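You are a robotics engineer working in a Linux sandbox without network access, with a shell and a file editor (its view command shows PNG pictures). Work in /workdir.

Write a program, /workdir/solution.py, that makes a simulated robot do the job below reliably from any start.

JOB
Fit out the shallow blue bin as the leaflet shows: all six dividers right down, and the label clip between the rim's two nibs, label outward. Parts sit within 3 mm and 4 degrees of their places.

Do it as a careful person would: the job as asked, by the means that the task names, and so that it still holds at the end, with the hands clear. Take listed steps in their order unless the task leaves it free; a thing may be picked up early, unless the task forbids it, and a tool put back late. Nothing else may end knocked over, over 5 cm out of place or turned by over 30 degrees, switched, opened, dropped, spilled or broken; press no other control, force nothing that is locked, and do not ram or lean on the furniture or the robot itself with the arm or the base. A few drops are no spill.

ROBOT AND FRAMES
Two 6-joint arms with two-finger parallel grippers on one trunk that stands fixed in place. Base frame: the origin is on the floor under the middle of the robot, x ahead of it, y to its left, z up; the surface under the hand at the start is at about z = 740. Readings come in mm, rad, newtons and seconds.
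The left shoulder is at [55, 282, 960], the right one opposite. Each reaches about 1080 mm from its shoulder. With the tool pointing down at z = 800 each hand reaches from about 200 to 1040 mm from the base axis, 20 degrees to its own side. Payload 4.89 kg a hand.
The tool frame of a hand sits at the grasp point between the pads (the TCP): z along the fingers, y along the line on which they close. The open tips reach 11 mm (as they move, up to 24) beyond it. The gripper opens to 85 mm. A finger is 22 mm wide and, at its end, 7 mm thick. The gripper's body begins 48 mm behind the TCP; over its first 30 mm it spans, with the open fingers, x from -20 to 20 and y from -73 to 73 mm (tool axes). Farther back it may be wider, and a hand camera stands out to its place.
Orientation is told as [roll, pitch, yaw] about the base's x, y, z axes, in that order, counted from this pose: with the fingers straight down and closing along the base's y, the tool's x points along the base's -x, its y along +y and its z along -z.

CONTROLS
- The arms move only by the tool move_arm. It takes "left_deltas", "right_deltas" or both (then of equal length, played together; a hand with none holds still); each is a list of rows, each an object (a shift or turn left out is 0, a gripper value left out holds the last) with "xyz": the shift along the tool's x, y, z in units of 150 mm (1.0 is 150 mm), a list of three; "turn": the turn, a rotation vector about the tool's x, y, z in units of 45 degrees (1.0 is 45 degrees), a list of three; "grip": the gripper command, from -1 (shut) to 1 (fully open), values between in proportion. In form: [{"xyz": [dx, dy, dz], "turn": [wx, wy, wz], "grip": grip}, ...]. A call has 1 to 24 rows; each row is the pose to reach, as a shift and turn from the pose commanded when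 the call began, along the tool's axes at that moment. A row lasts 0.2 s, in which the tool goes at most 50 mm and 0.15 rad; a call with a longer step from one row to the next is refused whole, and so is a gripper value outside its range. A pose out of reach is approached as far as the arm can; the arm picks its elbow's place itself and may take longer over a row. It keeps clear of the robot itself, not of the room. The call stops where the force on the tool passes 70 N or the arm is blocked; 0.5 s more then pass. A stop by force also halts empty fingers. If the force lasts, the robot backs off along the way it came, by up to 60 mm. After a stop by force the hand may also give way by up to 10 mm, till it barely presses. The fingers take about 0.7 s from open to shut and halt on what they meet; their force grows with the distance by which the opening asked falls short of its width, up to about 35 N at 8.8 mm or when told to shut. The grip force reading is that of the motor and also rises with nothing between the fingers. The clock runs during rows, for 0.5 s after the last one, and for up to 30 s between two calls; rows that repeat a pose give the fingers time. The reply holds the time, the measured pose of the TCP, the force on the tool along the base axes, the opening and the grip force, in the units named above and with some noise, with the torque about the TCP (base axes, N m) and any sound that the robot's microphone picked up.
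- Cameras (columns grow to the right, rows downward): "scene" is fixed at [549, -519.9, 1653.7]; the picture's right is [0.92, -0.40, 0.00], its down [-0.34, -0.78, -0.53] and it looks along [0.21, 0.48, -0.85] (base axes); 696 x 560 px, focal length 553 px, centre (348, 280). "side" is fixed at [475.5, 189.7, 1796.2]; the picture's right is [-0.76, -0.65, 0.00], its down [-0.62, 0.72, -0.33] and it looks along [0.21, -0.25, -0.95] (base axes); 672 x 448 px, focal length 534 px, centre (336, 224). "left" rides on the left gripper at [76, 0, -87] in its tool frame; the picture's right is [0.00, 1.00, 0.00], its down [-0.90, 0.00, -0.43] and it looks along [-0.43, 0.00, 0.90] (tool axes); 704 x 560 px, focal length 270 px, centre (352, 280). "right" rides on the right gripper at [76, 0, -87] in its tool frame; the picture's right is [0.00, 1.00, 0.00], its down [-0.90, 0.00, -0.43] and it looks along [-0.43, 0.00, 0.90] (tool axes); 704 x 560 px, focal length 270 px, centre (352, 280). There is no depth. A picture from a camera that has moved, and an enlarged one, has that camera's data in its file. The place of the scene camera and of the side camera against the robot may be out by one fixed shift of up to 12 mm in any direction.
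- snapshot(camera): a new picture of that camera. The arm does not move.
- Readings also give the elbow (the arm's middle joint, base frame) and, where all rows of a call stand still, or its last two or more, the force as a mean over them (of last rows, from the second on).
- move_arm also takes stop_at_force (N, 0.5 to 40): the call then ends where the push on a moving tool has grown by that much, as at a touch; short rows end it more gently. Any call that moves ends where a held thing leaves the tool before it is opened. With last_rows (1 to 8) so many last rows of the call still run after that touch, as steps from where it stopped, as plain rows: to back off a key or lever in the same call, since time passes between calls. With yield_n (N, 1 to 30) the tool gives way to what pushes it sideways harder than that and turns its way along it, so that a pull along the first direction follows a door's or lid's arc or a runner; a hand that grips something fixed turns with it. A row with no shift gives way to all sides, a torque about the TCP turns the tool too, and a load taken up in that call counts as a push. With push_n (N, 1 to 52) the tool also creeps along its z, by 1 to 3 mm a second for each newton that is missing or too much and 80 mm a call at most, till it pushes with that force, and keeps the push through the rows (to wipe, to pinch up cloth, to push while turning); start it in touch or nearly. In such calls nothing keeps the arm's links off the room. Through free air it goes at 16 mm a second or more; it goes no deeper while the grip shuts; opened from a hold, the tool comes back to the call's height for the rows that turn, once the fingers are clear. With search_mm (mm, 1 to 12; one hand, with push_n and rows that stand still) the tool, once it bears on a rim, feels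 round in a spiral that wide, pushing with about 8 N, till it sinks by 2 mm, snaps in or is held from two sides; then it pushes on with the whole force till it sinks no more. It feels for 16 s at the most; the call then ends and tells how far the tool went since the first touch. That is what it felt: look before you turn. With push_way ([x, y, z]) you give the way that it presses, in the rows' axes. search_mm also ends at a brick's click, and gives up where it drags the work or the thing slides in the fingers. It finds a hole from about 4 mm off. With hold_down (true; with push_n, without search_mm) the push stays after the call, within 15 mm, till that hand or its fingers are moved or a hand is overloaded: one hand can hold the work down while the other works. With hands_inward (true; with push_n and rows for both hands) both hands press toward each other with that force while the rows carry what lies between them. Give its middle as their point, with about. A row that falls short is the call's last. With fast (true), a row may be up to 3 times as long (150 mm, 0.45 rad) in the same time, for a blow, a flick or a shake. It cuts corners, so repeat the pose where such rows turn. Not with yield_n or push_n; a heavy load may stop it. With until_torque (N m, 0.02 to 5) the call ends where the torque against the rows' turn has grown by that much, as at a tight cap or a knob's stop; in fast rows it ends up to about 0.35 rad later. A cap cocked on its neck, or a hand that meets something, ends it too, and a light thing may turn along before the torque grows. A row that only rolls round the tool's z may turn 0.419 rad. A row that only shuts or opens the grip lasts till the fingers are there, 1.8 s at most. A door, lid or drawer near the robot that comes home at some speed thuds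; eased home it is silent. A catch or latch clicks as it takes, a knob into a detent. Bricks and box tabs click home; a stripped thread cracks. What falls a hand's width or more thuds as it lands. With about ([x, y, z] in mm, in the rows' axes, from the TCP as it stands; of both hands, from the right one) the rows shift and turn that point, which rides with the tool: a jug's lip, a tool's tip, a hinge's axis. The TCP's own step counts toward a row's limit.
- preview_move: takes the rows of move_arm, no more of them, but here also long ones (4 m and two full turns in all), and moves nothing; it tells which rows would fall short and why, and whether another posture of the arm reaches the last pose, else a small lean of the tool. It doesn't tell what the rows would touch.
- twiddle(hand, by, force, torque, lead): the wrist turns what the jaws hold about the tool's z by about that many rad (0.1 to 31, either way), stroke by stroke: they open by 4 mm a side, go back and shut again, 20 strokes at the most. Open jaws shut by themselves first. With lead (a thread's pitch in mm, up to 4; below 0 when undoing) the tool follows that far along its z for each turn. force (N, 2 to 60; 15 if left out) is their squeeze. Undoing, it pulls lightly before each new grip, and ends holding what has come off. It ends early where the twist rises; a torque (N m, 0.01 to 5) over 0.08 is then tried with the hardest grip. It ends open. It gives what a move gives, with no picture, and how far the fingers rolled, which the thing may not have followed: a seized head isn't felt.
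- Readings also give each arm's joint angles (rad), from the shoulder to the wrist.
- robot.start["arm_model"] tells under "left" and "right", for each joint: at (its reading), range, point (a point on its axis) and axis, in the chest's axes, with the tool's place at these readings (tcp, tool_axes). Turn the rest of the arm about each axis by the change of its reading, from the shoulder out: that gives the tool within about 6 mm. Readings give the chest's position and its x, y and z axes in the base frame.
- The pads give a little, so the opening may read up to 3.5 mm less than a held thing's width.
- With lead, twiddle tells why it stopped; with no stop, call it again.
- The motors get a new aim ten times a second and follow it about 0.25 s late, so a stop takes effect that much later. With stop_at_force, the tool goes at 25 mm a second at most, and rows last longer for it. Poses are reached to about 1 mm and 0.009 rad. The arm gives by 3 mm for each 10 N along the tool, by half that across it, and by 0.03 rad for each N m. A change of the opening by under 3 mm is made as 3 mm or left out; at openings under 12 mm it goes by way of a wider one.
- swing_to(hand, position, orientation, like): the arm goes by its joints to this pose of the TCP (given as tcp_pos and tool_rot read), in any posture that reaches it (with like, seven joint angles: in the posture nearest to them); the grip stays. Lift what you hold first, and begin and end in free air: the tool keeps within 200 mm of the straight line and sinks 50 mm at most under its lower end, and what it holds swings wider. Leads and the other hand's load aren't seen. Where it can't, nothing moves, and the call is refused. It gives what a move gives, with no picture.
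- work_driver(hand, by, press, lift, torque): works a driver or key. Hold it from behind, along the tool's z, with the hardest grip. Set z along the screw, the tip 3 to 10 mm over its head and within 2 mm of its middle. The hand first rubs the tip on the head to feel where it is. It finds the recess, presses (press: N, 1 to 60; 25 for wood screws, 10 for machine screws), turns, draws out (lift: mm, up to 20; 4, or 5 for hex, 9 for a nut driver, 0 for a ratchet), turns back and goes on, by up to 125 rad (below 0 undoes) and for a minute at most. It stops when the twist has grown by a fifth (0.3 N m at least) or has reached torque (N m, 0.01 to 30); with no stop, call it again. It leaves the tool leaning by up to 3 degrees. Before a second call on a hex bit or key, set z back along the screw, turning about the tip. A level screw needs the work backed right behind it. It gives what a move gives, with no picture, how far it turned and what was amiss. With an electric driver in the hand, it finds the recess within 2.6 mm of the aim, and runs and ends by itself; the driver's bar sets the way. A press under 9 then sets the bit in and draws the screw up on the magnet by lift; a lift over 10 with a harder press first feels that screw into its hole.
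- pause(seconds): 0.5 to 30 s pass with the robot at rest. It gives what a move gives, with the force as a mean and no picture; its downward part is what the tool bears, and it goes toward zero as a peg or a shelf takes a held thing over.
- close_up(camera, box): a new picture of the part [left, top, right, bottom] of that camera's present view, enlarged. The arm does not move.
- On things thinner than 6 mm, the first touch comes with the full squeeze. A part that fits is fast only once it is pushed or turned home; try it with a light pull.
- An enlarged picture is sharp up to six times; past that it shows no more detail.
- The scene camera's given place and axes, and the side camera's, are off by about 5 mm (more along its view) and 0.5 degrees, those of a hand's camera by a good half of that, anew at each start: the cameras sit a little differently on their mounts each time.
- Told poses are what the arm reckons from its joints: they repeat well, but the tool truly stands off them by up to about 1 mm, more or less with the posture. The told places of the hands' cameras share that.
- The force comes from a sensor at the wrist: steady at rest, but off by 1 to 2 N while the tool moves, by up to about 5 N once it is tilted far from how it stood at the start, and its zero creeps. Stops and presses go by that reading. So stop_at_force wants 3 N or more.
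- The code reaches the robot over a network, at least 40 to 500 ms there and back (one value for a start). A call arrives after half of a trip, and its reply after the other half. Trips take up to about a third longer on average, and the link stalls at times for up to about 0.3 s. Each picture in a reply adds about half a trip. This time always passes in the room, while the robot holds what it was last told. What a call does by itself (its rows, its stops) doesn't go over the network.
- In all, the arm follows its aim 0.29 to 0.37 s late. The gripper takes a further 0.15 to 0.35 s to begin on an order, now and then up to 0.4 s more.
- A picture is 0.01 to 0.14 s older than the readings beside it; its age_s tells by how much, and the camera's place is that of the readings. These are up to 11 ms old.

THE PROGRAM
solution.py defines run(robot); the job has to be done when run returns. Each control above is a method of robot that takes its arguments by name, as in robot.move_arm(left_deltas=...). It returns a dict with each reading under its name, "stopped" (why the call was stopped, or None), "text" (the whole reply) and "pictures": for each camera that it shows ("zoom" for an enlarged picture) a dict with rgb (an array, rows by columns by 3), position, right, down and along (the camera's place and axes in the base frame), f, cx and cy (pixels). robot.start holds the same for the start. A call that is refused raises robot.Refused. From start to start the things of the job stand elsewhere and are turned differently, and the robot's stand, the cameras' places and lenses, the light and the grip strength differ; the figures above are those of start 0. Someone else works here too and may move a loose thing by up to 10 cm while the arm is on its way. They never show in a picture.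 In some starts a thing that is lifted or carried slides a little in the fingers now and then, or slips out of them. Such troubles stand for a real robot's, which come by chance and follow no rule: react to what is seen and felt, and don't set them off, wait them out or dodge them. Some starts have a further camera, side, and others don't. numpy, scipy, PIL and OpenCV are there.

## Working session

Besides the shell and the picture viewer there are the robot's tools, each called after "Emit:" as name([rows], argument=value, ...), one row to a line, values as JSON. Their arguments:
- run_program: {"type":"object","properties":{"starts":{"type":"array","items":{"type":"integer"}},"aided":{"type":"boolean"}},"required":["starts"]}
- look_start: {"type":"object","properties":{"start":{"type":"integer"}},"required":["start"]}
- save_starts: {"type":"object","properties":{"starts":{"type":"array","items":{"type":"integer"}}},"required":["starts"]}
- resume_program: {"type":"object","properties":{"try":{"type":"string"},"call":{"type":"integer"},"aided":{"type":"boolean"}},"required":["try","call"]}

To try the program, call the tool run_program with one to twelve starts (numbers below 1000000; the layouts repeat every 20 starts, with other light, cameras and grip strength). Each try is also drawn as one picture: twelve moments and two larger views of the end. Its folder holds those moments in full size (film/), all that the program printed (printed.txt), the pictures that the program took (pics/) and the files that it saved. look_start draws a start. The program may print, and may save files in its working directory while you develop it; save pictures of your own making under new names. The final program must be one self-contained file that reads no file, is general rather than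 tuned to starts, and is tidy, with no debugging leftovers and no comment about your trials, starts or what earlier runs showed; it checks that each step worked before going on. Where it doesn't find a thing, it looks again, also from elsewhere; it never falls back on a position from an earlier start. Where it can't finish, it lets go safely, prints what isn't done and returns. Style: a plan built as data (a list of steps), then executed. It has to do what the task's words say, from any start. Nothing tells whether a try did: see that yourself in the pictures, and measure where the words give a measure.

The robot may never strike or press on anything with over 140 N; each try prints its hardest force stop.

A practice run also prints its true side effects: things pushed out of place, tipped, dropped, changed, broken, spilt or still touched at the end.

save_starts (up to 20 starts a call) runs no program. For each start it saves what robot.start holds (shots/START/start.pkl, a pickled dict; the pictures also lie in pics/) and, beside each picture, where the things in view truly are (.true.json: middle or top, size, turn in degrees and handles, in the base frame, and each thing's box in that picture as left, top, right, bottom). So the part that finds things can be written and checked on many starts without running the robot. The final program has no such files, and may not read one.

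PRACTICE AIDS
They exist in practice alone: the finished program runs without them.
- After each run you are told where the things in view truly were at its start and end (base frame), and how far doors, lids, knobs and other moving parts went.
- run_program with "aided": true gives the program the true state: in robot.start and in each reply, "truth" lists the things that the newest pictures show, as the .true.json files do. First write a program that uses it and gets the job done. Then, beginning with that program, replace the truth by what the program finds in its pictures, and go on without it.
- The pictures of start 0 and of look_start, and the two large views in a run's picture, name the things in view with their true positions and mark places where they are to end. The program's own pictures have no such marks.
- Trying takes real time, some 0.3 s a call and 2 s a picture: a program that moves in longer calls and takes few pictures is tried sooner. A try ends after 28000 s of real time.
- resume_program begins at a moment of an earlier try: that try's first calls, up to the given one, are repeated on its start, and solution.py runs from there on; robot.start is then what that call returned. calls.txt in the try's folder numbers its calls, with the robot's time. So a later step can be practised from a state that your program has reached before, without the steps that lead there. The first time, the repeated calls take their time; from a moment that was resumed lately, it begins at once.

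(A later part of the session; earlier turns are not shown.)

View /workdir/view/a.png

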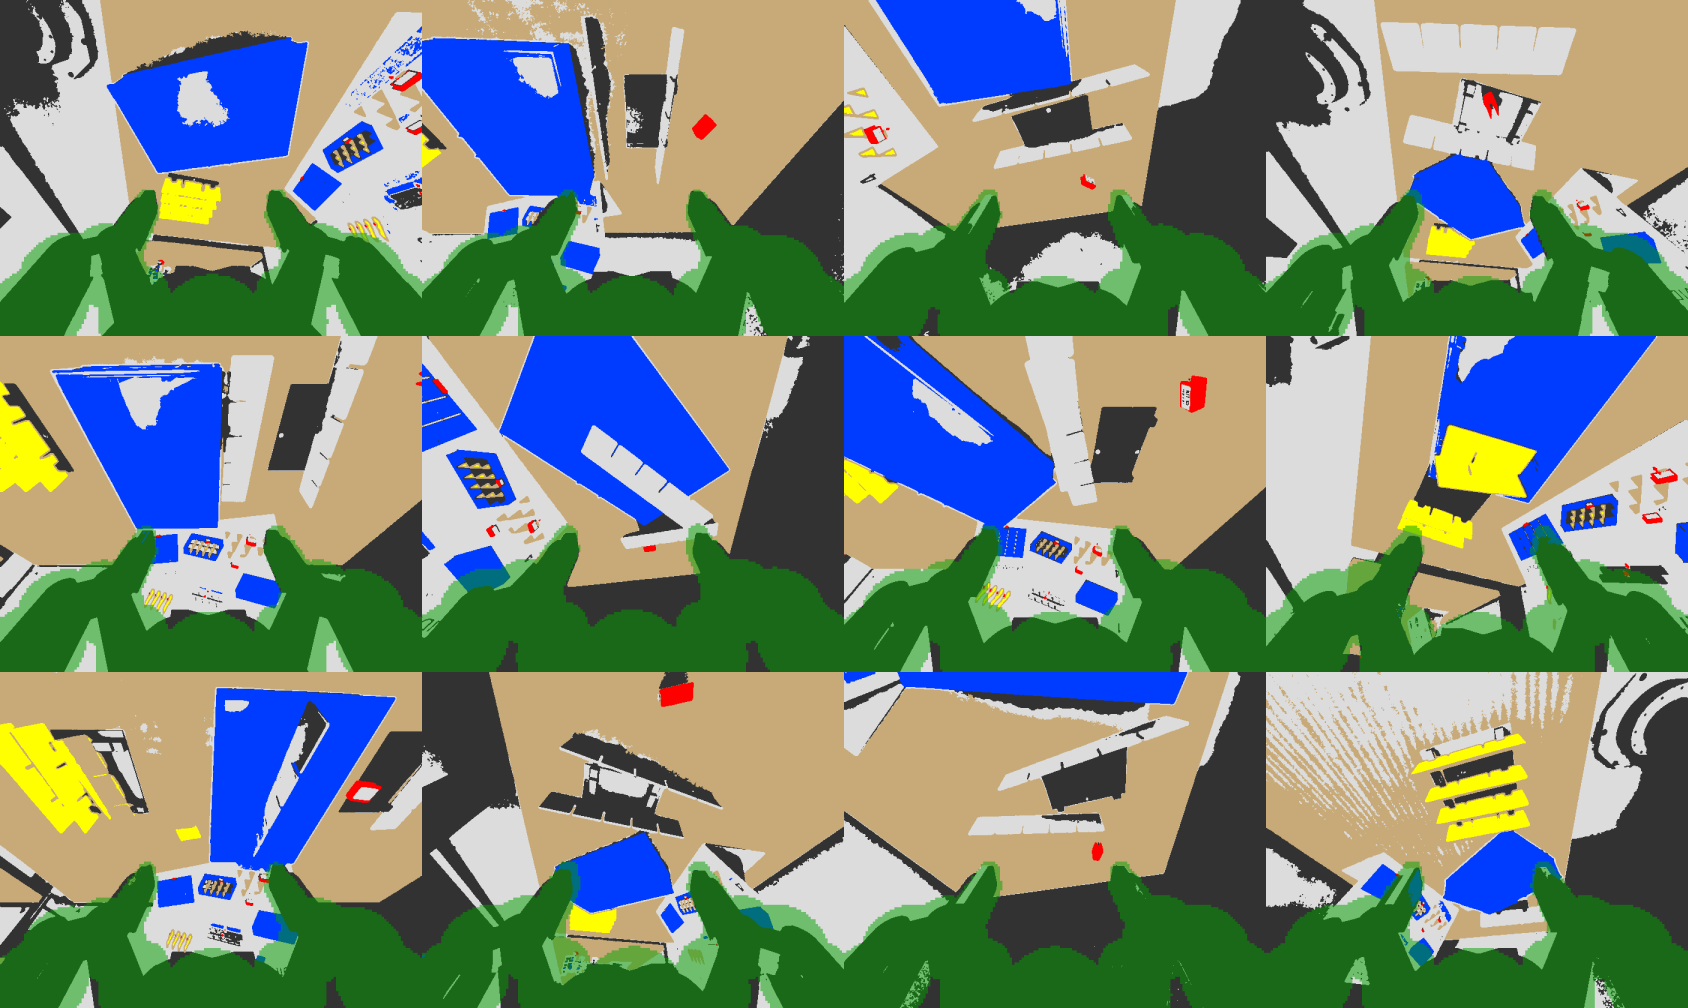

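```bash
cd /workdir && ls -la . src dev runs | head -100 && wc -l src/*.py && cat src/a_geometry.py src/b_shapes.py
```

```text
.:
total 52
drwxr-xr-x  9 agent agent  4096 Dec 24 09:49 .
drwxr-xr-x 22 root  root   4096 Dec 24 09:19 ..
drwxr-xr-x  2 agent agent  4096 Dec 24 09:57 dev
drwxr-xr-x  2 agent agent  4096 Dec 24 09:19 pics
drwxr-xr-x 25 agent agent  4096 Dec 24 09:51 runs
drwxr-xr-x 42 agent agent  4096 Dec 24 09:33 shots
-rw-r--r--  1 agent agent 13712 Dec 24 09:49 solution.py
drwxr-xr-x  2 agent agent  4096 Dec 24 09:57 src
drwxr-xr-x  3 agent agent  4096 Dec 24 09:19 start0
drwxr-xr-x  2 agent agent  4096 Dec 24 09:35 view

dev:
total 28
drwxr-xr-x 2 agent agent 4096 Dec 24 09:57 .
drwxr-xr-x 9 agent agent 4096 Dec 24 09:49 ..
-rw-r--r-- 1 agent agent 2413 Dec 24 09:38 base.py
-rw-r--r-- 1 agent agent 3471 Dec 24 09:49 collect.py
-rw-r--r-- 1 agent agent 2325 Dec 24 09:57 lib.py
-rw-r--r-- 1 agent agent  596 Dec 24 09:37 meas.py
-rw-r--r-- 1 agent agent  324 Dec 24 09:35 mont.py

runs:
total 100
drwxr-xr-x 25 agent agent 4096 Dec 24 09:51 .
drwxr-xr-x  9 agent agent 4096 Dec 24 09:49 ..
drwxr-xr-x  3 agent agent 4096 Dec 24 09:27 002_start26
drwxr-xr-x  4 agent agent 4096 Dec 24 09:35 004_start0
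drwxr-xr-x  4 agent agent 4096 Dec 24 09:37 005_start0
drwxr-xr-x  4 agent agent 4096 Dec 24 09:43 006_start14
drwxr-xr-x  4 agent agent 4096 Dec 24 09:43 006_start18
drwxr-xr-x  4 agent agent 4096 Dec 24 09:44 006_start5
drwxr-xr-x  4 agent agent 4096 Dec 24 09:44 006_start7
drwxr-xr-x  4 agent agent 4096 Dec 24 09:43 006_start8
drwxr-xr-x  4 agent agent 4096 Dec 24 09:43 006_start9
drwxr-xr-x  4 agent agent 4096 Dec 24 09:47 007_start6
drwxr-xr-x  4 agent agent 4096 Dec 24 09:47 007_start7
drwxr-xr-x  4 agent agent 4096 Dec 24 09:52 008_start0
drwxr-xr-x  4 agent agent 4096 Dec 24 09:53 008_start1
drwxr-xr-x  4 agent agent 4096 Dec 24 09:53 008_start11
drwxr-xr-x  4 agent agent 4096 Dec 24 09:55 008_start12
drwxr-xr-x  4 agent agent 4096 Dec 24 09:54 008_start13
drwxr-xr-x  4 agent agent 4096 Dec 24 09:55 008_start15
drwxr-xr-x  4 agent agent 4096 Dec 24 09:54 008_start16
drwxr-xr-x  4 agent agent 4096 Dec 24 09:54 008_start19
drwxr-xr-x  4 agent agent 4096 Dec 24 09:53 008_start2
drwxr-xr-x  4 agent agent 4096 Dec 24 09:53 008_start3
drwxr-xr-x  4 agent agent 4096 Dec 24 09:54 008_start4
drwxr-xr-x  4 agent agent 4096 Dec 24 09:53 008_start6

src:
total 48
drwxr-xr-x 2 agent agent  4096 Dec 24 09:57 .
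drwxr-xr-x 9 agent agent  4096 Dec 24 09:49 ..
-rw-r--r-- 1 agent agent  2708 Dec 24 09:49 a_geometry.py
-rw-r--r-- 1 agent agent  6070 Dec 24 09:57 b_shapes.py
-rw-r--r-- 1 agent agent  7533 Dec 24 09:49 c_arm.py
-rw-r--r-- 1 agent agent 17307 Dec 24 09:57 d_vision.py
   99 src/a_geometry.py
  122 src/b_shapes.py
  152 src/c_arm.py
  314 src/d_vision.py
  687 total
"""Fits out the kitting bin: two long dividers, four short ones across them, then the label clip.

Lengths are in mm and angles in rad. A pose is a 4 x 4 matrix in the base frame unless it is said otherwise.
"""
from dataclasses import dataclass
from functools import lru_cache
from itertools import product

import cv2
import numpy as np
from scipy.spatial.transform import Rotation

DEG = np.pi / 180
X, Y, Z = np.eye(3)


class Trouble(Exception):
    """An attempt did not work."""


class Slipped(Trouble):
    """What was held has left the fingers."""


# ---------------------------------------------------------------- poses

def pose(position=(0, 0, 0), turn=(0, 0, 0)):
    """Poses from positions and rotation vectors, singly or in stacks."""
    position, turn = np.broadcast_arrays(np.asarray(position, float), np.asarray(turn, float))
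    out = np.zeros(position.shape[:-1] + (4, 4))
    out[..., :3, :3] = Rotation.from_rotvec(turn.reshape(-1, 3).copy()).as_matrix().reshape(turn.shape + (3,))
    out[..., :3, 3] = position
    out[..., 3, 3] = 1
    return out


def turned(axis, angle):
    return pose(turn=np.multiply.outer(angle, axis))


def upright(x, y, z, yaw):
    return pose(np.stack(np.broadcast_arrays(x, y, z), -1), np.multiply.outer(yaw, Z))


def inverse(frame):
    return np.linalg.inv(frame)


def carry(frame, points):
    """Points given in a frame, or in each of a stack of frames, seen from outside it."""
    return points @ np.swapaxes(frame[..., :3, :3], -1, -2) + frame[..., None, :3, 3]


def turn_of(frame):
    return Rotation.from_matrix(frame[..., :3, :3]).as_rotvec()


def yaw_of(frame):
    return np.arctan2(frame[..., 1, 0], frame[..., 0, 0])


def wrap(angle, period=2 * np.pi):
    return (angle + period / 2) % period - period / 2


def length(vectors):
    return np.sqrt(dot(vectors, vectors))


def dot(a, b):
    return np.einsum("...i,...i->...", a, b)


def unit(vectors):
    return vectors / np.maximum(length(vectors), 1e-9)[..., None]


def swing(a, b):
    """The smallest turn that takes direction a to direction b."""
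    axis = np.cross(a, b)
    return pose(turn=unit(axis) * np.arctan2(length(axis), dot(a, b))[..., None])


def grid(*axes):
    return np.stack(np.meshgrid(*axes, indexing="ij"), -1).reshape(-1, len(axes)).astype(float)


def straight(start, goal, step):
    """Evenly spaced poses after start, up to goal."""
    change = inverse(start) @ goal
    shift, turn = change[:3, 3], turn_of(change)
    count = int(max(length(shift) / step, length(turn) / (0.003 * step))) + 1
    shares = np.arange(1, count + 1)[:, None] / count
    return start @ pose(shares * shift, shares * turn)


FINGERS_DOWN = turned(Y, np.pi)


# ---------------------------------------------------------------- the things of the job

WOOD, GREY, DARK, BLUE, YELLOW, RED = range(6)
RIM_HEIGHT, RIM_WIDTH, FLOOR_HEIGHT = 72, 8, 4
SHORT_PLACES, LONG_PLACES = (-85.2, -28.4, 28.4, 85.2), (-30.7, 30.7)
HALF_TURNS = pose(turn=np.pi * np.array([0 * X, X, Y, Z]))
QUARTER_TURNS = pose(turn=Rotation.create_group("O").as_rotvec())


@dataclass(eq=False)
class Shape:
    name: str
    colours: tuple
    boxes: np.ndarray  # solid boxes: lower and upper corner
    edges: np.ndarray  # samples along the edges: place, direction, and the normals of the two faces
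    skin: np.ndarray  # places that show the colours
    lookalikes: np.ndarray  # turns that leave the outline much the same


@dataclass(eq=False)
class Thing:
    shape: Shape
    pose: np.ndarray

    @property
    def centre(self):
        return self.pose[:3, 3]

    def gap(self, balls):
        """The least distance to a set of balls, or to each of a stack of sets."""
        local = carry(inverse(self.pose), balls[..., :3])
        least = np.inf
        for low, high in self.shape.boxes:
            beyond = np.maximum(low - local, local - high)
            deepest = np.maximum(np.maximum(beyond[..., 0], beyond[..., 1]), beyond[..., 2])
            least = np.minimum(least, length(np.maximum(beyond, 0)) + np.minimum(deepest, 0))
        return (least - balls[..., 3]).min(-1)


def edge(start, end, normal, other_normal, spacing):
    start, end = np.array(start, float), np.array(end, float)
    count = max(1, round(length(end - start) / spacing))
    return [(start + (k + 0.5) / count * (end - start), unit(end - start), normal, other_normal) for k in range(count)]


def face_edges(corners, normal, spacing, hollow=False):
    """The edges round a face, or round a hole in one, whose sides stand square to it."""
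    corners = np.array(corners, float)
    following = np.roll(corners, -1, 0)
    sense = np.sign(np.cross(corners, following).sum(0) @ normal) * (-1 if hollow else 1)
    return [sample for a, b in zip(corners, following) if length(b - a) > 4.5
            for sample in edge(a, b, normal, sense * unit(np.cross(b - a, normal)), spacing)]


def rectangle(half_x, half_y, z):
    return [(-half_x, -half_y, z), (half_x, -half_y, z), (half_x, half_y, z), (-half_x, half_y, z)]


def mirrored(box, axis):
    return [box, np.sort(np.multiply(box, 1 - 2 * axis), 0)]


def bin_shape():
    """Origin under the middle, x along the length, the nibs on the wall at -y."""
    edges = (face_edges(rectangle(150, 100, RIM_HEIGHT), Z, 10)
             + face_edges(rectangle(142, 92, RIM_HEIGHT), Z, 16, hollow=True))
    boxes = ([((-150, -100, 0), (150, 100, FLOOR_HEIGHT))]
             + mirrored(((142, -100, 0), (150, 100, RIM_HEIGHT)), X)
             + mirrored(((-150, 92, 0), (150, 100, RIM_HEIGHT)), Y))
    walls = grid(np.linspace(-143, 143, 7), np.linspace(-93, 93, 5), [10, 68])
    walls = walls[(np.abs(walls[:, :2]) > (142, 92)).any(1)]
    return Shape("bin", (BLUE,), np.array(boxes, float), np.array(edges), walls, HALF_TURNS[:1])


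def divider_shape(name, colours, half, slots, slotted):
    """Origin in the middle, x along the length, z up; the slots open toward z * slotted."""
    outline = [(half, 30), (half, -30), (-half, -30), (-half, 30)]
    for x in slots:
        outline += [(x - 1.9, 30), (x - 1.9, 0), (x + 1.9, 0), (x + 1.9, 30)]
    edges = [sample for side in (-1, 1)
             for sample in face_edges([(x, 1.5 * side, z * slotted) for x, z in outline], side * Y, 14)]
    skin = grid(np.linspace(10 - half, half - 10, 2 * len(slots) + 2), [0], [-25, 0, 25])
    return Shape(name, colours, np.array([((-half, -1.5, -30), (half, 1.5, 30))]), np.array(edges), skin, HALF_TURNS[:2])


def clip_shape():
    """Origin in the middle, x along the rim, the opening downward, the label at -y."""
    profile = [(-8.5, -16.5), (-8.5, 16.5), (8.5, 16.5), (8.5, -16.5), (4.3, -16.5), (4.3, 13.5), (-4.3, 13.5), (-4.3, -16.5)]
    edges = []
    for side in (-1, 1):
        edges += face_edges([(20 * side, y, z) for y, z in profile], side * X, 7)
        for y, z, outward in ((8.5, 16.5, 1), (8.5, -16.5, 1), (5.8, -16.5, -1)):
            edges += edge((-20, y * side, z), (20, y * side, z), side * outward * Y, np.sign(z) * Z, 7)
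    skin = grid([-18.5, 0, 18.5], [-7.5, 7.5], [-15, 15])
    return Shape("label clip", (RED,), np.array([((-20, -8.5, -16.5), (20, 8.5, 16.5))]), np.array(edges), skin, QUARTER_TURNS)


def rack_shape(name, half_x, half_y, rail):
    """Origin under the middle, x along the dividers that it takes."""
    boxes = [((-half_x, -half_y, 0), (half_x, half_y, 4))] + mirrored(((rail - 7, -half_y, 0), (rail + 7, half_y, 22)), X)
    skin = grid(np.linspace(4 - half_x, half_x - 4, 6), np.linspace(4 - half_y, half_y - 4, 6), [5])
    edges = face_edges(rectangle(half_x, half_y, 4), Z, 10)
    return Shape(name, (DARK,), np.array(boxes, float), np.array(edges), skin, HALF_TURNS[:1])


def leaflet_shape():
    """Origin under the middle of the lower edge; the sheet leans back toward +x. It is solid as a flight of steps."""
    up, front = np.array([np.sin(28 * DEG), 0, np.cos(28 * DEG)]), np.array([-np.cos(28 * DEG), 0, np.sin(28 * DEG)])
    corners = [rise * up + y * Y + 3 * Z for y, rise in ((-210, 0), (210, 0), (210, 297), (-210, 297))]
    skin = [rise * up + y * Y + 3 * Z for y, rise in grid(np.linspace(-204, 204, 10), np.linspace(6, 291, 7))
            if abs(y) > 200 or not 10 < rise < 285]
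    boxes = [((z * up[0] / up[2], -210, 0), (193, 210, z + 33.2)) for z in np.arange(8) * 33.2]
    return Shape("leaflet", (GREY,), np.array(boxes), np.array(face_edges(corners, front, 16)), np.array(skin), HALF_TURNS[:1])


BIN, CLIP, LEAFLET = bin_shape(), clip_shape(), leaflet_shape()
LONG = divider_shape("long divider", (GREY, DARK), 141, SHORT_PLACES, 1)
SHORT = divider_shape("short divider", (YELLOW,), 91, LONG_PLACES, -1)
LONG_RACK = rack_shape("long dividers' rack", 75, 48, 60)
SHORT_RACK = rack_shape("short dividers' rack", 75, 95, 60)
```

```bash
cd /workdir && cat src/c_arm.py src/d_vision.py
```

```text
# ---------------------------------------------------------------- arms

FULLY_OPEN = 85
TOOL_LENGTH = 242
UPPER_ARM, FOREARM, WRIST_ASIDE, WRIST_AHEAD = 425, 392, 134, 100


def tip_reach(opening):
    """How far the fingertips stand beyond the TCP."""
    return np.sqrt(57.15 ** 2 - (opening / 2 - 5.1) ** 2) - 32.8


@lru_cache(maxsize=None)
def hand_balls(opening):
    """The hand as balls (x, y, z, radius) in the tool frame."""
    half, tip = opening / 2, tip_reach(opening)
    finger = [(x, half + 3.5, tip - z, 3.5) for x in (-7.5, 0, 7.5) for z in np.arange(3.5, 38, 6.2)]
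    finger += [(0, half + 6.5, tip - z, 6.5) for z in (12, 20, 28, 36)]
    for x, share in product((-1, 1), np.linspace(0, 1, 4)):
        finger.append((7 * x, half + 25 + share * (35 - half), tip - 50 - share * 44, 9))
        finger.append((10 * x, half + 9 + share * (4 - half), tip - 46 - share * (tip + 22), 8))
    body = [(0, 0, -68, 20), (0, 22, -82, 20), (0, -22, -82, 20), (22, 0, -112, 16),
            (80, 0, -100, 22), (52, 0, -115, 13), (-38, 0, -102, 24)]
    body += [(0, 0, z, 41) for z in (-130, -160, -190)]
    return np.array(finger + [(x, -y, z, r) for x, y, z, r in finger] + body, float)


def place_balls(frames, balls):
    centres = carry(frames, balls[:, :3])
    return np.concatenate([centres, np.broadcast_to(balls[:, 3:], centres.shape[:-1] + (1,))], -1)


def ball_gap(a, b):
    """The least distance between two sets of balls; the first may be a stack of sets."""
    squares = dot(a[..., :3], a[..., :3])[..., None] + dot(b[:, :3], b[:, :3]) - 2 * a[..., :3] @ b[:, :3].T
    return (np.sqrt(np.maximum(squares, 0)) - a[..., 3:] - b[:, 3]).min((-1, -2))


class Arm:
    """One arm: what it can reach, the room it takes, and its moves."""

    def __init__(self, robot, side):
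        self.robot, self.side = robot, side
        self.sign = 1 if side == "left" else -1
        self.base = np.add(robot.start["chest position"], robot.start["arm_model"][side]["point"][0])
        self.held = self.held_at = None
        self.read(robot.start)
        self.aim = self.pose

    def read(self, reply):
        turn = Rotation.from_euler("xyz", reply[f"{self.side}_tool_rot"]).as_rotvec()
        self.pose = pose(reply[f"{self.side}_tcp_pos"], turn) @ FINGERS_DOWN
        self.force = np.array(reply[f"{self.side}_wrist_force"])
        self.opening = reply[f"{self.side}_opening"]
        if self.held:
            self.held.pose = self.pose @ self.held_at

    def posture(self, tools):
        """For tool poses: the joints' places from the wrist to the shoulder, and whether the arm gets there."""
        axis = tools[..., :3, 2]
        wrist = tools[..., :3, 3] - TOOL_LENGTH * axis
        out = wrist - self.base
        heading = np.arctan2(out[..., 1], out[..., 0])
        heading = heading + self.sign * np.arcsin(WRIST_ASIDE / np.maximum(length(out[..., :2]), WRIST_ASIDE))
        across = np.stack([-np.sin(heading), np.cos(heading), 0 * heading], -1)
        ahead = unit(np.cross(axis, across))
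        middle = wrist - WRIST_AHEAD * ahead
        forearm_end = middle + self.sign * WRIST_ASIDE * across
        span, chord = length(forearm_end - self.base), unit(forearm_end - self.base)
        along = (span ** 2 + UPPER_ARM ** 2 - FOREARM ** 2) / (2 * span)
        rise = np.sqrt(np.maximum(UPPER_ARM ** 2 - along ** 2, 0))
        elbow = self.base + along[..., None] * chord + rise[..., None] * np.cross(chord, across)
        inward = -self.sign * WRIST_ASIDE * across
        reached = ((span < UPPER_ARM + FOREARM - 7) & (span > 300) & (np.abs(dot(axis, across)) < 0.93)
                   & (dot(tools[..., :3, 0], ahead) < np.cos(12 * DEG)) & (axis[..., 2] < -0.2))
        return np.stack([wrist, middle, forearm_end, elbow, elbow + inward, self.base + inward], -2), reached

    def reaches(self, tools):
        return self.posture(tools)[1]

    def link_balls(self, tools):
        joints = self.posture(tools)[0]
        balls = []
        for link, (count, radius) in enumerate(((2, 62), (2, 62), (7, 55), (2, 75), (6, 65))):
            for share in np.arange(count) / count:
                centre = (1 - share) * joints[..., link, :] + share * joints[..., link + 1, :]
                balls.append(np.concatenate([centre, np.full(centre.shape[:-1] + (1,), radius)], -1))
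        return np.stack(balls, -2)

    def balls(self, tools, opening=None):
        hand = hand_balls(round(self.opening if opening is None else opening))
        return np.concatenate([place_balls(tools, hand), self.link_balls(tools)], -2)

    def between(self, start, goal, shares):
        """Poses on the line from start to goal, spinning the way round that the wrist allows."""
        ends = []
        for tool in (start, goal):
            lean = swing(-Z, tool[:3, 2])
            joints = self.posture(tool)[0]
            ahead = lean[:3, :3].T @ (joints[0] - joints[1])
            heading = np.arctan2(ahead[1], ahead[0])
            spin = heading + wrap(yaw_of(inverse(lean) @ tool @ FINGERS_DOWN) - heading)
            ends.append(np.r_[tool[:3, 3], turn_of(lean), spin])
        mix = ends[0] + np.outer(shares, ends[1] - ends[0])
        return pose(mix[:, :3], mix[:, 3:6]) @ turned(Z, mix[:, 6]) @ FINGERS_DOWN

    def route(self, stations, step):
        """One pose a row from the present aim through the stations."""
        legs = []
        for start, goal in zip([self.aim] + list(stations), stations):
            probe = self.between(start, goal, np.linspace(0, 1, 9))
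            angle = 8 * length(turn_of(inverse(probe[:-1]) @ probe[1:])).max()
            count = int(max(length(goal[:3, 3] - start[:3, 3]) / step, angle / 0.135)) + 1
            legs.append(self.between(start, goal, np.arange(1, count + 1) / count))
        return np.concatenate(legs)

    def follow(self, path, opening=None, rest=0, **options):
        """Moves through the poses; tells whether something stopped the hand."""
        path = list(path) + [path[-1]] * rest
        for first in range(0, len(path), 24):
            changes = inverse(self.aim) @ np.array(path[first:first + 24])
            rows = [{"xyz": (c[:3, 3] / 150).tolist(), "turn": (turn_of(c) / (45 * DEG)).tolist()} for c in changes]
            if opening is not None:
                rows[0]["grip"] = float(2 * opening / FULLY_OPEN - 1)
            reply = self.robot.move_arm(**{f"{self.side}_deltas": rows}, **options)
            self.read(reply)
            self.aim = self.aim @ changes[-1]
            if reply["stopped"] or "push_n" in options or length(self.aim[:3, 3] - self.pose[:3, 3]) > 8:
                self.aim = self.pose
            if self.held and (self.opening < 1 or "left the tool" in reply["text"]):
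                name, self.held = self.held.shape.name, None
                raise Slipped(f"the {name} slipped out of the fingers")
            if reply["stopped"]:
                return True
        return False

    def move(self, goal, step=30, **options):
        return self.follow(straight(self.aim, goal, step), **options)

    def settle(self, goal):
        """Goes to a pose close by in free air, and takes out what the arm falls short of it."""
        for _ in range(3):
            self.move(goal, step=15, rest=2)
            self.aim = self.pose
            miss = inverse(goal) @ self.pose
            if length(miss[:3, 3]) < 0.5 and length(turn_of(miss)) < 0.003:
                break

    def grip(self, opening):
        self.follow([self.aim], opening, rest=2)


# ---------------------------------------------------------------- pictures

DIRECTIONS = 12


def classify(rgb, wood_chroma):
    """A colour class for each pixel, and the chroma of the wood, which tells it from grey."""
    smooth = cv2.GaussianBlur(rgb, (0, 0), 0.8).astype(np.float32) / 255
    hue, saturation, value = cv2.split(cv2.cvtColor(smooth, cv2.COLOR_RGB2HSV))
    light, a, b = cv2.split(cv2.cvtColor(smooth, cv2.COLOR_RGB2Lab))
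    chroma = np.hypot(a, b)
    warm = (hue > 15) & (hue < 70)
    yellow = warm & (hue > 36) & ((b > 40) | ((saturation > 0.7) & (b > 14)))
    plain = warm & ~yellow & (chroma > 11) & (light > 40)
    wood_light = 70
    if plain.mean() > 0.03:
        wood_chroma, wood_light = np.median(chroma[plain]), np.median(light[plain])
    classes = np.where(light < 0.58 * wood_light, DARK, GREY).astype(np.uint8)
    classes[warm & (chroma > 0.62 * wood_chroma)] = WOOD
    classes[yellow] = YELLOW
    classes[(hue > 195) & (hue < 255) & (saturation > 0.28) & (b < -9)] = BLUE
    classes[((hue < 16) | (hue > 335)) & (saturation > 0.33) & (a > 9)] = RED
    return classes, wood_chroma


def find_edges(rgb):
    """Edge pixels as (column, row), their exact places and their normals."""
    smooth = cv2.GaussianBlur(rgb.astype(np.float32), (0, 0), 0.8)
    red, green, blue = cv2.split(smooth)
    layers = cv2.merge([(red + green + blue) / 3, (red - green) * 0.7, ((red + green) / 2 - blue) * 0.7])
    dx, dy = cv2.Sobel(layers, -1, 1, 0), cv2.Sobel(layers, -1, 0, 1)
    xx, xy, yy = dot(dx, dx), dot(dx, dy), dot(dy, dy)
    angle = np.arctan2(2 * xy, xx - yy) / 2
    strength = np.sqrt((xx + yy + np.hypot(xx - yy, 2 * xy)) / 2)
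    nx, ny = np.cos(angle), np.sin(angle)
    floor = max(2.2 * float(np.median(strength[::4, ::4])), 12)
    thin = cv2.Canny((strength * nx).astype(np.int16), (strength * ny).astype(np.int16), floor, 1.6 * floor, L2gradient=True)
    rows, columns = np.nonzero(thin[2:-2, 2:-2])
    rows, columns = rows + 2, columns + 2
    pixels, normals = np.c_[columns, rows], np.c_[nx[rows, columns], ny[rows, columns]]
    sideways = (np.abs(normals[:, 0]) > np.abs(normals[:, 1])).astype(int)
    before, peak, after = (strength[rows + k * (1 - sideways), columns + k * sideways] for k in (-1, 0, 1))
    shift = np.clip((after - before) / np.maximum(2 * (2 * peak - before - after), 1e-3), -0.7, 0.7)
    return pixels, pixels + 0.5 + shift[:, None] * np.c_[sideways, 1 - sideways], normals


@dataclass(eq=False)
class Camera:
    correction: np.ndarray  # from the told pose to the true one
    wood_chroma: float = 20.0


class View:
    """A picture, with where it was taken from and what hides parts of it."""

    def __init__(self, camera, picture, robot_balls):
        self.camera, self.rgb = camera, np.ascontiguousarray(picture["rgb"])
        axes = np.transpose([picture["right"], picture["down"], picture["along"]])
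        self.told = pose(picture["position"], Rotation.from_matrix(axes).as_rotvec())
        self.wobble = np.eye(4)
        self.focus, self.middle = picture["f"], np.array([picture["cx"], picture["cy"]])
        self.size = np.array(self.rgb.shape[1::-1])
        self.classes, camera.wood_chroma = classify(self.rgb, camera.wood_chroma)
        self.edges, self.index, self.indexed = None, None, None
        self.robot_depth = self.draw_robot(robot_balls)
        self.hide_behind([])

    @property
    def pose(self):
        return self.told @ self.camera.correction @ self.wobble

    def pixels(self, seen):
        return seen[..., :2] * (self.focus / np.maximum(seen[..., 2:], 1)) + self.middle

    def project(self, points):
        seen = carry(inverse(self.pose), points)
        return self.pixels(seen), seen[..., 2]

    def at(self, image, pixels):
        scale = image.shape[1] / self.size[0]
        columns = np.clip(pixels[..., 0] * scale, 0, image.shape[1] - 1).astype(int)
        rows = np.clip(pixels[..., 1] * scale, 0, image.shape[0] - 1).astype(int)
        return image[rows, columns]

    def shows(self, pixels, depth):
        inside = (np.abs(pixels[..., 0] - self.size[0] / 2) < self.size[0] / 2 - 4) & (
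            np.abs(pixels[..., 1] - self.size[1] / 2) < self.size[1] / 2 - 4)
        return inside & (depth > 20) & (depth < self.at(self.depth, pixels) - 1.5)

    def rays(self, stride):
        rows, columns = np.mgrid[stride / 2:self.size[1]:stride, stride / 2:self.size[0]:stride]
        return np.dstack([(columns - self.middle[0]) / self.focus, (rows - self.middle[1]) / self.focus,
                          np.ones_like(rows)]).astype(np.float32)

    def draw_robot(self, balls):
        rays = unit(self.rays(4))
        depth = np.full(rays.shape[:2], 1e5, np.float32)
        for centre, radius in zip(carry(inverse(self.pose), balls[:, :3]), balls[:, 3] + 3):
            if length(centre) > radius + 25 and centre[2] > 0:
                covered = rays @ unit(centre).astype(np.float32) > np.sqrt(1 - (radius / length(centre)) ** 2)
                depth[covered] = np.minimum(depth[covered], centre[2] - radius)
        return cv2.resize(depth, tuple((self.size // 2).tolist()), interpolation=cv2.INTER_NEAREST)

    def hide_behind(self, things):
        """Notes how far one sees before these things or the robot are met, and the colour that they put there."""
        depth = np.full(self.robot_depth.shape, 1e5, np.float32)
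        self.explained = np.full(depth.shape, -1, np.int8)
        rays = self.rays(2)
        for thing in things:
            eye = (inverse(thing.pose) @ self.pose).astype(np.float32)
            for box in thing.shape.boxes.astype(np.float32):
                corners = self.project(carry(thing.pose, grid(*box.T)))[0] / 2
                left, top = np.maximum(corners.min(0), 0).astype(int)
                right, bottom = np.maximum(corners.max(0) + 2, 0).astype(int)
                window = np.s_[top:bottom, left:right]
                enter, leave = 0, 1e5
                for axis in range(3):
                    slope = rays[window] @ eye[axis, :3] + 1e-9
                    one, two = (box[0, axis] - eye[axis, 3]) / slope, (box[1, axis] - eye[axis, 3]) / slope
                    enter, leave = np.maximum(enter, np.minimum(one, two)), np.minimum(leave, np.maximum(one, two))
                hit = (enter < leave) & (enter < depth[window])
                depth[window][hit] = enter[hit]
                self.explained[window][hit] = thing.shape.colours[0]
        self.depth = np.minimum(cv2.erode(depth, np.ones((3, 3))), self.robot_depth)

    def evidence(self, colours, points, slack=0):
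        """1 where a point shows one of the colours, -1 where it shows another, 0 where it is hidden."""
        pixels, depth = self.project(points)
        mask = cv2.dilate(np.isin(self.classes, colours).astype(np.uint8), np.ones((2 * slack + 1,) * 2))
        return (2.0 * self.at(mask, pixels) - 1) * self.shows(pixels, depth)

    def nearest_edges(self, colours, pixels, normals):
        """The nearest edges that run about the same way and have one of the colours behind the normal."""
        if self.edges is None:
            self.edges = find_edges(self.rgb)
        whole, exact, across = self.edges
        if self.indexed != colours:
            mask = np.isin(self.classes, colours)
            backed = {side: np.any([self.at(mask, exact - side * k * across) for k in (1, 2, 3)], 0) for side in (-1, 1)}
            self.index, self.indexed = np.zeros(mask.shape + (DIRECTIONS,), np.min_scalar_type(len(whole))), colours
            for k, angle in enumerate(np.arange(DIRECTIONS) * 2 * np.pi / DIRECTIONS):
                agreement = across @ (np.cos(angle), np.sin(angle))
                chosen = np.nonzero((backed[1] & (agreement > 0.87)) | (backed[-1] & (agreement < -0.87)))[0]
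                if len(chosen):
                    blank = np.ones(mask.shape, np.uint8)
                    blank[whole[chosen, 1], whole[chosen, 0]] = 0
                    labels = cv2.distanceTransformWithLabels(blank, cv2.DIST_L2, 3, labelType=cv2.DIST_LABEL_PIXEL)[1]
                    self.index[..., k] = chosen[labels - 1]
        direction = np.round(np.arctan2(normals[..., 1], normals[..., 0]) * DIRECTIONS / (2 * np.pi)).astype(int)
        columns, rows = (np.clip(pixels[..., k], 0, self.size[k] - 1).astype(int) for k in (0, 1))
        nearest = self.index[rows, columns, direction % DIRECTIONS]
        return exact[nearest], across[nearest]


# ---------------------------------------------------------------- fitting shapes to pictures

LOOSE = np.array([30, 30, 30, 0.4, 0.4, 0.4])
ON_TABLE = np.array([30, 30, 1e-3, 1e-6, 1e-6, 0.3])
MOUNT_PLAY = np.array([3, 3, 3, 0.006, 0.006, 0.006])
ARM_PLAY = np.array([0.3, 0.3, 0.3, 0.0006, 0.0006, 0.0006])


class Match:
    """How the edge samples of a shape, in each of some poses, lie against the edges in a view."""

    def __init__(self, view, shape, poses, gate, stride=1):
        self.places, directions, *faces = np.swapaxes(shape.edges[::stride], 0, 1)
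        relative = inverse(view.pose) @ poses
        self.axes = relative[:, :3, :3]
        eye = inverse(relative)[:, :3, 3]
        one, two = (eye @ face.T - dot(face, self.places) for face in faces)
        self.seen = carry(relative, self.places)
        across = np.cross(self.seen, directions @ np.swapaxes(self.axes, 1, 2))[..., :2]
        outward = np.sign((one - two) * dot(np.cross(*faces), directions))
        self.normals = unit(across) * outward[..., None]
        pixels = view.pixels(self.seen)
        self.visible = ((one > 0) | (two > 0)) & view.shows(pixels, self.seen[..., 2])
        self.outline = self.visible & (one * two < 0)
        self.scale = view.focus / np.maximum(self.seen[..., 2], 20)
        nearest, their_normals = view.nearest_edges(shape.colours, pixels, self.normals)
        self.miss = dot(pixels - nearest, self.normals)
        distance = np.maximum(np.abs(self.miss), length(pixels - nearest) - 1) / (gate * self.scale + 1)
        parallel = np.abs(dot(their_normals, self.normals)) > (0.94 if gate < 3 else 0.8)
        self.support = np.maximum(1 - distance ** 2, 0) ** 2 * (parallel & self.visible)
        self.weight = self.support * np.where(self.outline, 1, 0.3) / (0.5 + 0.3 * self.scale) ** 2

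    def pull(self):
        """How the miss changes as a sample moves along the camera's axes."""
        depthwise = -dot(self.normals, self.seen[..., :2]) / np.maximum(self.seen[..., 2], 20)
        return np.concatenate([self.normals, depthwise[..., None]], -1) * self.scale[..., None]

    def by_thing(self):
        pull = self.pull() @ self.axes
        return np.concatenate([pull, np.cross(self.places, pull)], -1)

    def by_camera(self):
        return -np.concatenate([self.pull(), np.cross(self.seen, self.pull())], -1)


def refine(shape, poses, views, freedom, gates, stride=1):
    """Draws each pose toward the edges in the views, looking ever less far for them."""
    for gate in gates:
        normal, pulled = np.diag((gate / freedom) ** 2), 0
        for view in views:
            match = Match(view, shape, poses, gate, stride)
            slopes = match.by_thing()
            weighted = np.swapaxes(slopes * match.weight[..., None], 1, 2)
            normal, pulled = normal + weighted @ slopes, pulled - weighted @ match.miss[..., None]
        step = np.linalg.solve(normal, pulled)[..., 0]
        poses = poses @ pose(step[:, :3], step[:, 3:])
    return poses


def judge(shape, poses, views, gate=0.8):
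    """For each pose: a score, the share of its outline that is found, and the share of its skin in its colours."""
    found = outline = creases = right = wrong = 0
    for view in views:
        match = Match(view, shape, poses, gate)
        found += (match.support * match.outline).sum(1)
        creases += (match.support * ~match.outline).sum(1)
        outline += match.outline.sum(1)
        evidence = view.evidence(shape.colours, carry(poses, shape.skin), slack=1)
        right += (evidence > 0).sum(1)
        wrong += (evidence < 0).sum(1)
    return found + 0.5 * creases - 0.3 * outline - wrong, found / np.maximum(outline, 12), right / np.maximum(right + wrong, 1)


def adjust(freedoms, views, gates=(4, 2, 1, 0.7, 0.7), calibrate=False):
    """Fits things and the views' poses together; with calibrate, also how the cameras sit on their mounts."""
    unknowns = [(thing, "pose", freedom) for thing, freedom in freedoms.items()]
    unknowns += [(view, "wobble", ARM_PLAY) for view in views]
    if calibrate:
        unknowns += [(camera, "correction", MOUNT_PLAY) for camera in {view.camera for view in views}]
    columns = {owner: 6 * k + np.arange(6) for k, (owner, _, _) in enumerate(unknowns)}
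    stiffness = np.concatenate([freedom for _, _, freedom in unknowns]) ** -2.0
    moved = np.zeros(len(stiffness))
    for gate in gates:
        normal, pulled = np.diag(stiffness), -stiffness * moved
        for thing, view in product(freedoms, views):
            match = Match(view, thing.shape, thing.pose[None], gate)
            slopes = np.zeros((len(thing.shape.edges), len(moved)))
            slopes[:, columns[thing]] = match.by_thing()[0]
            for owner in (view, view.camera):
                if owner in columns:
                    slopes[:, columns[owner]] = match.by_camera()[0]
            weighted = slopes.T * match.weight[0]
            normal, pulled = normal + weighted @ slopes, pulled - weighted @ match.miss[0]
        step = np.linalg.solve(normal, pulled)
        moved += step
        for owner, name, _ in unknowns:
            setattr(owner, name, getattr(owner, name) @ pose(*step[columns[owner]].reshape(2, 3)))


def guesses(shape, views, low, high, rng):
    """Poses within the bounds that cover much of the shape's colour; flat bounds mean that it stands on the table."""
    standing = low[2] == high[2]
    size = length(shape.skin).max()
    cell = 8 if standing else 5
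    corner = np.r_[low[:2] - size, low[2] - 2 * cell]
    top = high[2] + (shape.skin[:, 2].max() if standing else 40)
    axes = [np.arange(a + cell / 2, b + cell, cell) for a, b in zip(corner, np.r_[high[:2] + size, top])]
    layer = grid(*axes[:2], [0])
    field = np.zeros([len(axis) for axis in axes], np.float32)
    for (k, z), view in product(enumerate(axes[2]), views):
        evidence = view.evidence(shape.colours, layer + z * Z, slack=1)
        known = np.isin(view.at(view.explained, view.project(layer + z * Z)[0]), shape.colours)
        field[..., k] += np.where(evidence > 0, np.where(known, 0.3, 1), 1.5 * evidence).reshape(field.shape[:2])
    field[..., axes[2] < low[2] - cell] = -len(views)

    def best(poses, count):
        cells = np.clip(((carry(poses, shape.skin) - corner) / cell).astype(int), 0, np.array(field.shape) - 1)
        order = np.argsort(-field[cells[..., 0], cells[..., 1], cells[..., 2]].sum(1))
        kinds = np.round(np.c_[poses[order, :3, 3] / (0.12 * size), 5 * np.abs(poses[order, :3, 1])])
        return poses[order[np.sort(np.unique(kinds, axis=0, return_index=True)[1])[:count]]]

    count = 8000
    yaws = turned(Z, rng.uniform(-np.pi, np.pi, count))
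    if standing:
        poses = pose(rng.uniform(low, high, (count, 3))) @ yaws
    else:
        chance = np.maximum(field.ravel(), 0).astype(float) ** 4 + 1e-9
        cells = np.transpose(np.unravel_index(rng.choice(field.size, count, p=chance / chance.sum()), field.shape))
        rolls = np.where(rng.random(count) < 0.5, rng.integers(0, 2, count) * np.pi / 2, rng.uniform(0, np.pi, count))
        pitches = rng.normal(0, 0.3, count) * (rng.random(count) < 0.3)
        poses = pose(corner + (cells + 0.5) * cell) @ yaws @ turned(Y, pitches) @ turned(X, rolls)
    for spread in (0.16, 0.08, 0.04):
        poses = scatter(best(poses, 400), 12, spread * size, spread, standing, rng)
    return best(poses, 100)


def scatter(poses, copies, shift, angle, standing, rng):
    """The poses, and copies of them moved at random."""
    spread = np.repeat([shift, angle], 3) * ((1, 1, 0, 0, 0, 1) if standing else (1, 0.4, 0.4, 2, 0.6, 0.6))
    noise = rng.normal(0, 1, (len(poses) * copies, 6)) * spread
    return np.concatenate([poses, np.repeat(poses, copies, 0) @ pose(noise[:, :3], noise[:, 3:])])


def search(shape, views, low, high, rng, gate=0.8):
    """The best fit of a shape within the bounds, with the shares of its outline and skin that the views confirm."""
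    low, high = np.array(low, float), np.array(high, float)
    standing = low[2] == high[2]
    freedom = ON_TABLE if standing else LOOSE
    poses = refine(shape, guesses(shape, views, low, high, rng), views, freedom, (16, 12, 8, 6, 4, 3, 2), stride=2)
    for keep, copies in ((5, 0), (3, 20)):
        poses = poses[np.argsort(-judge(shape, poses, views, gate + 0.5)[0])[:keep]]
        if not copies:
            poses = (poses[:, None] @ shape.lookalikes).reshape(-1, 4, 4)
        poses = refine(shape, scatter(poses, copies, 5, 0.03, standing, rng), views, freedom, (5, 3, 2, 1.2, gate))
    poses = poses[np.argmax(judge(shape, poses, views, gate)[0])] @ shape.lookalikes
    scores, outline, skin = judge(shape, poses, views, gate)
    winner = np.argmax(scores)
    return Thing(shape, poses[winner]), outline[winner], skin[winner]
```

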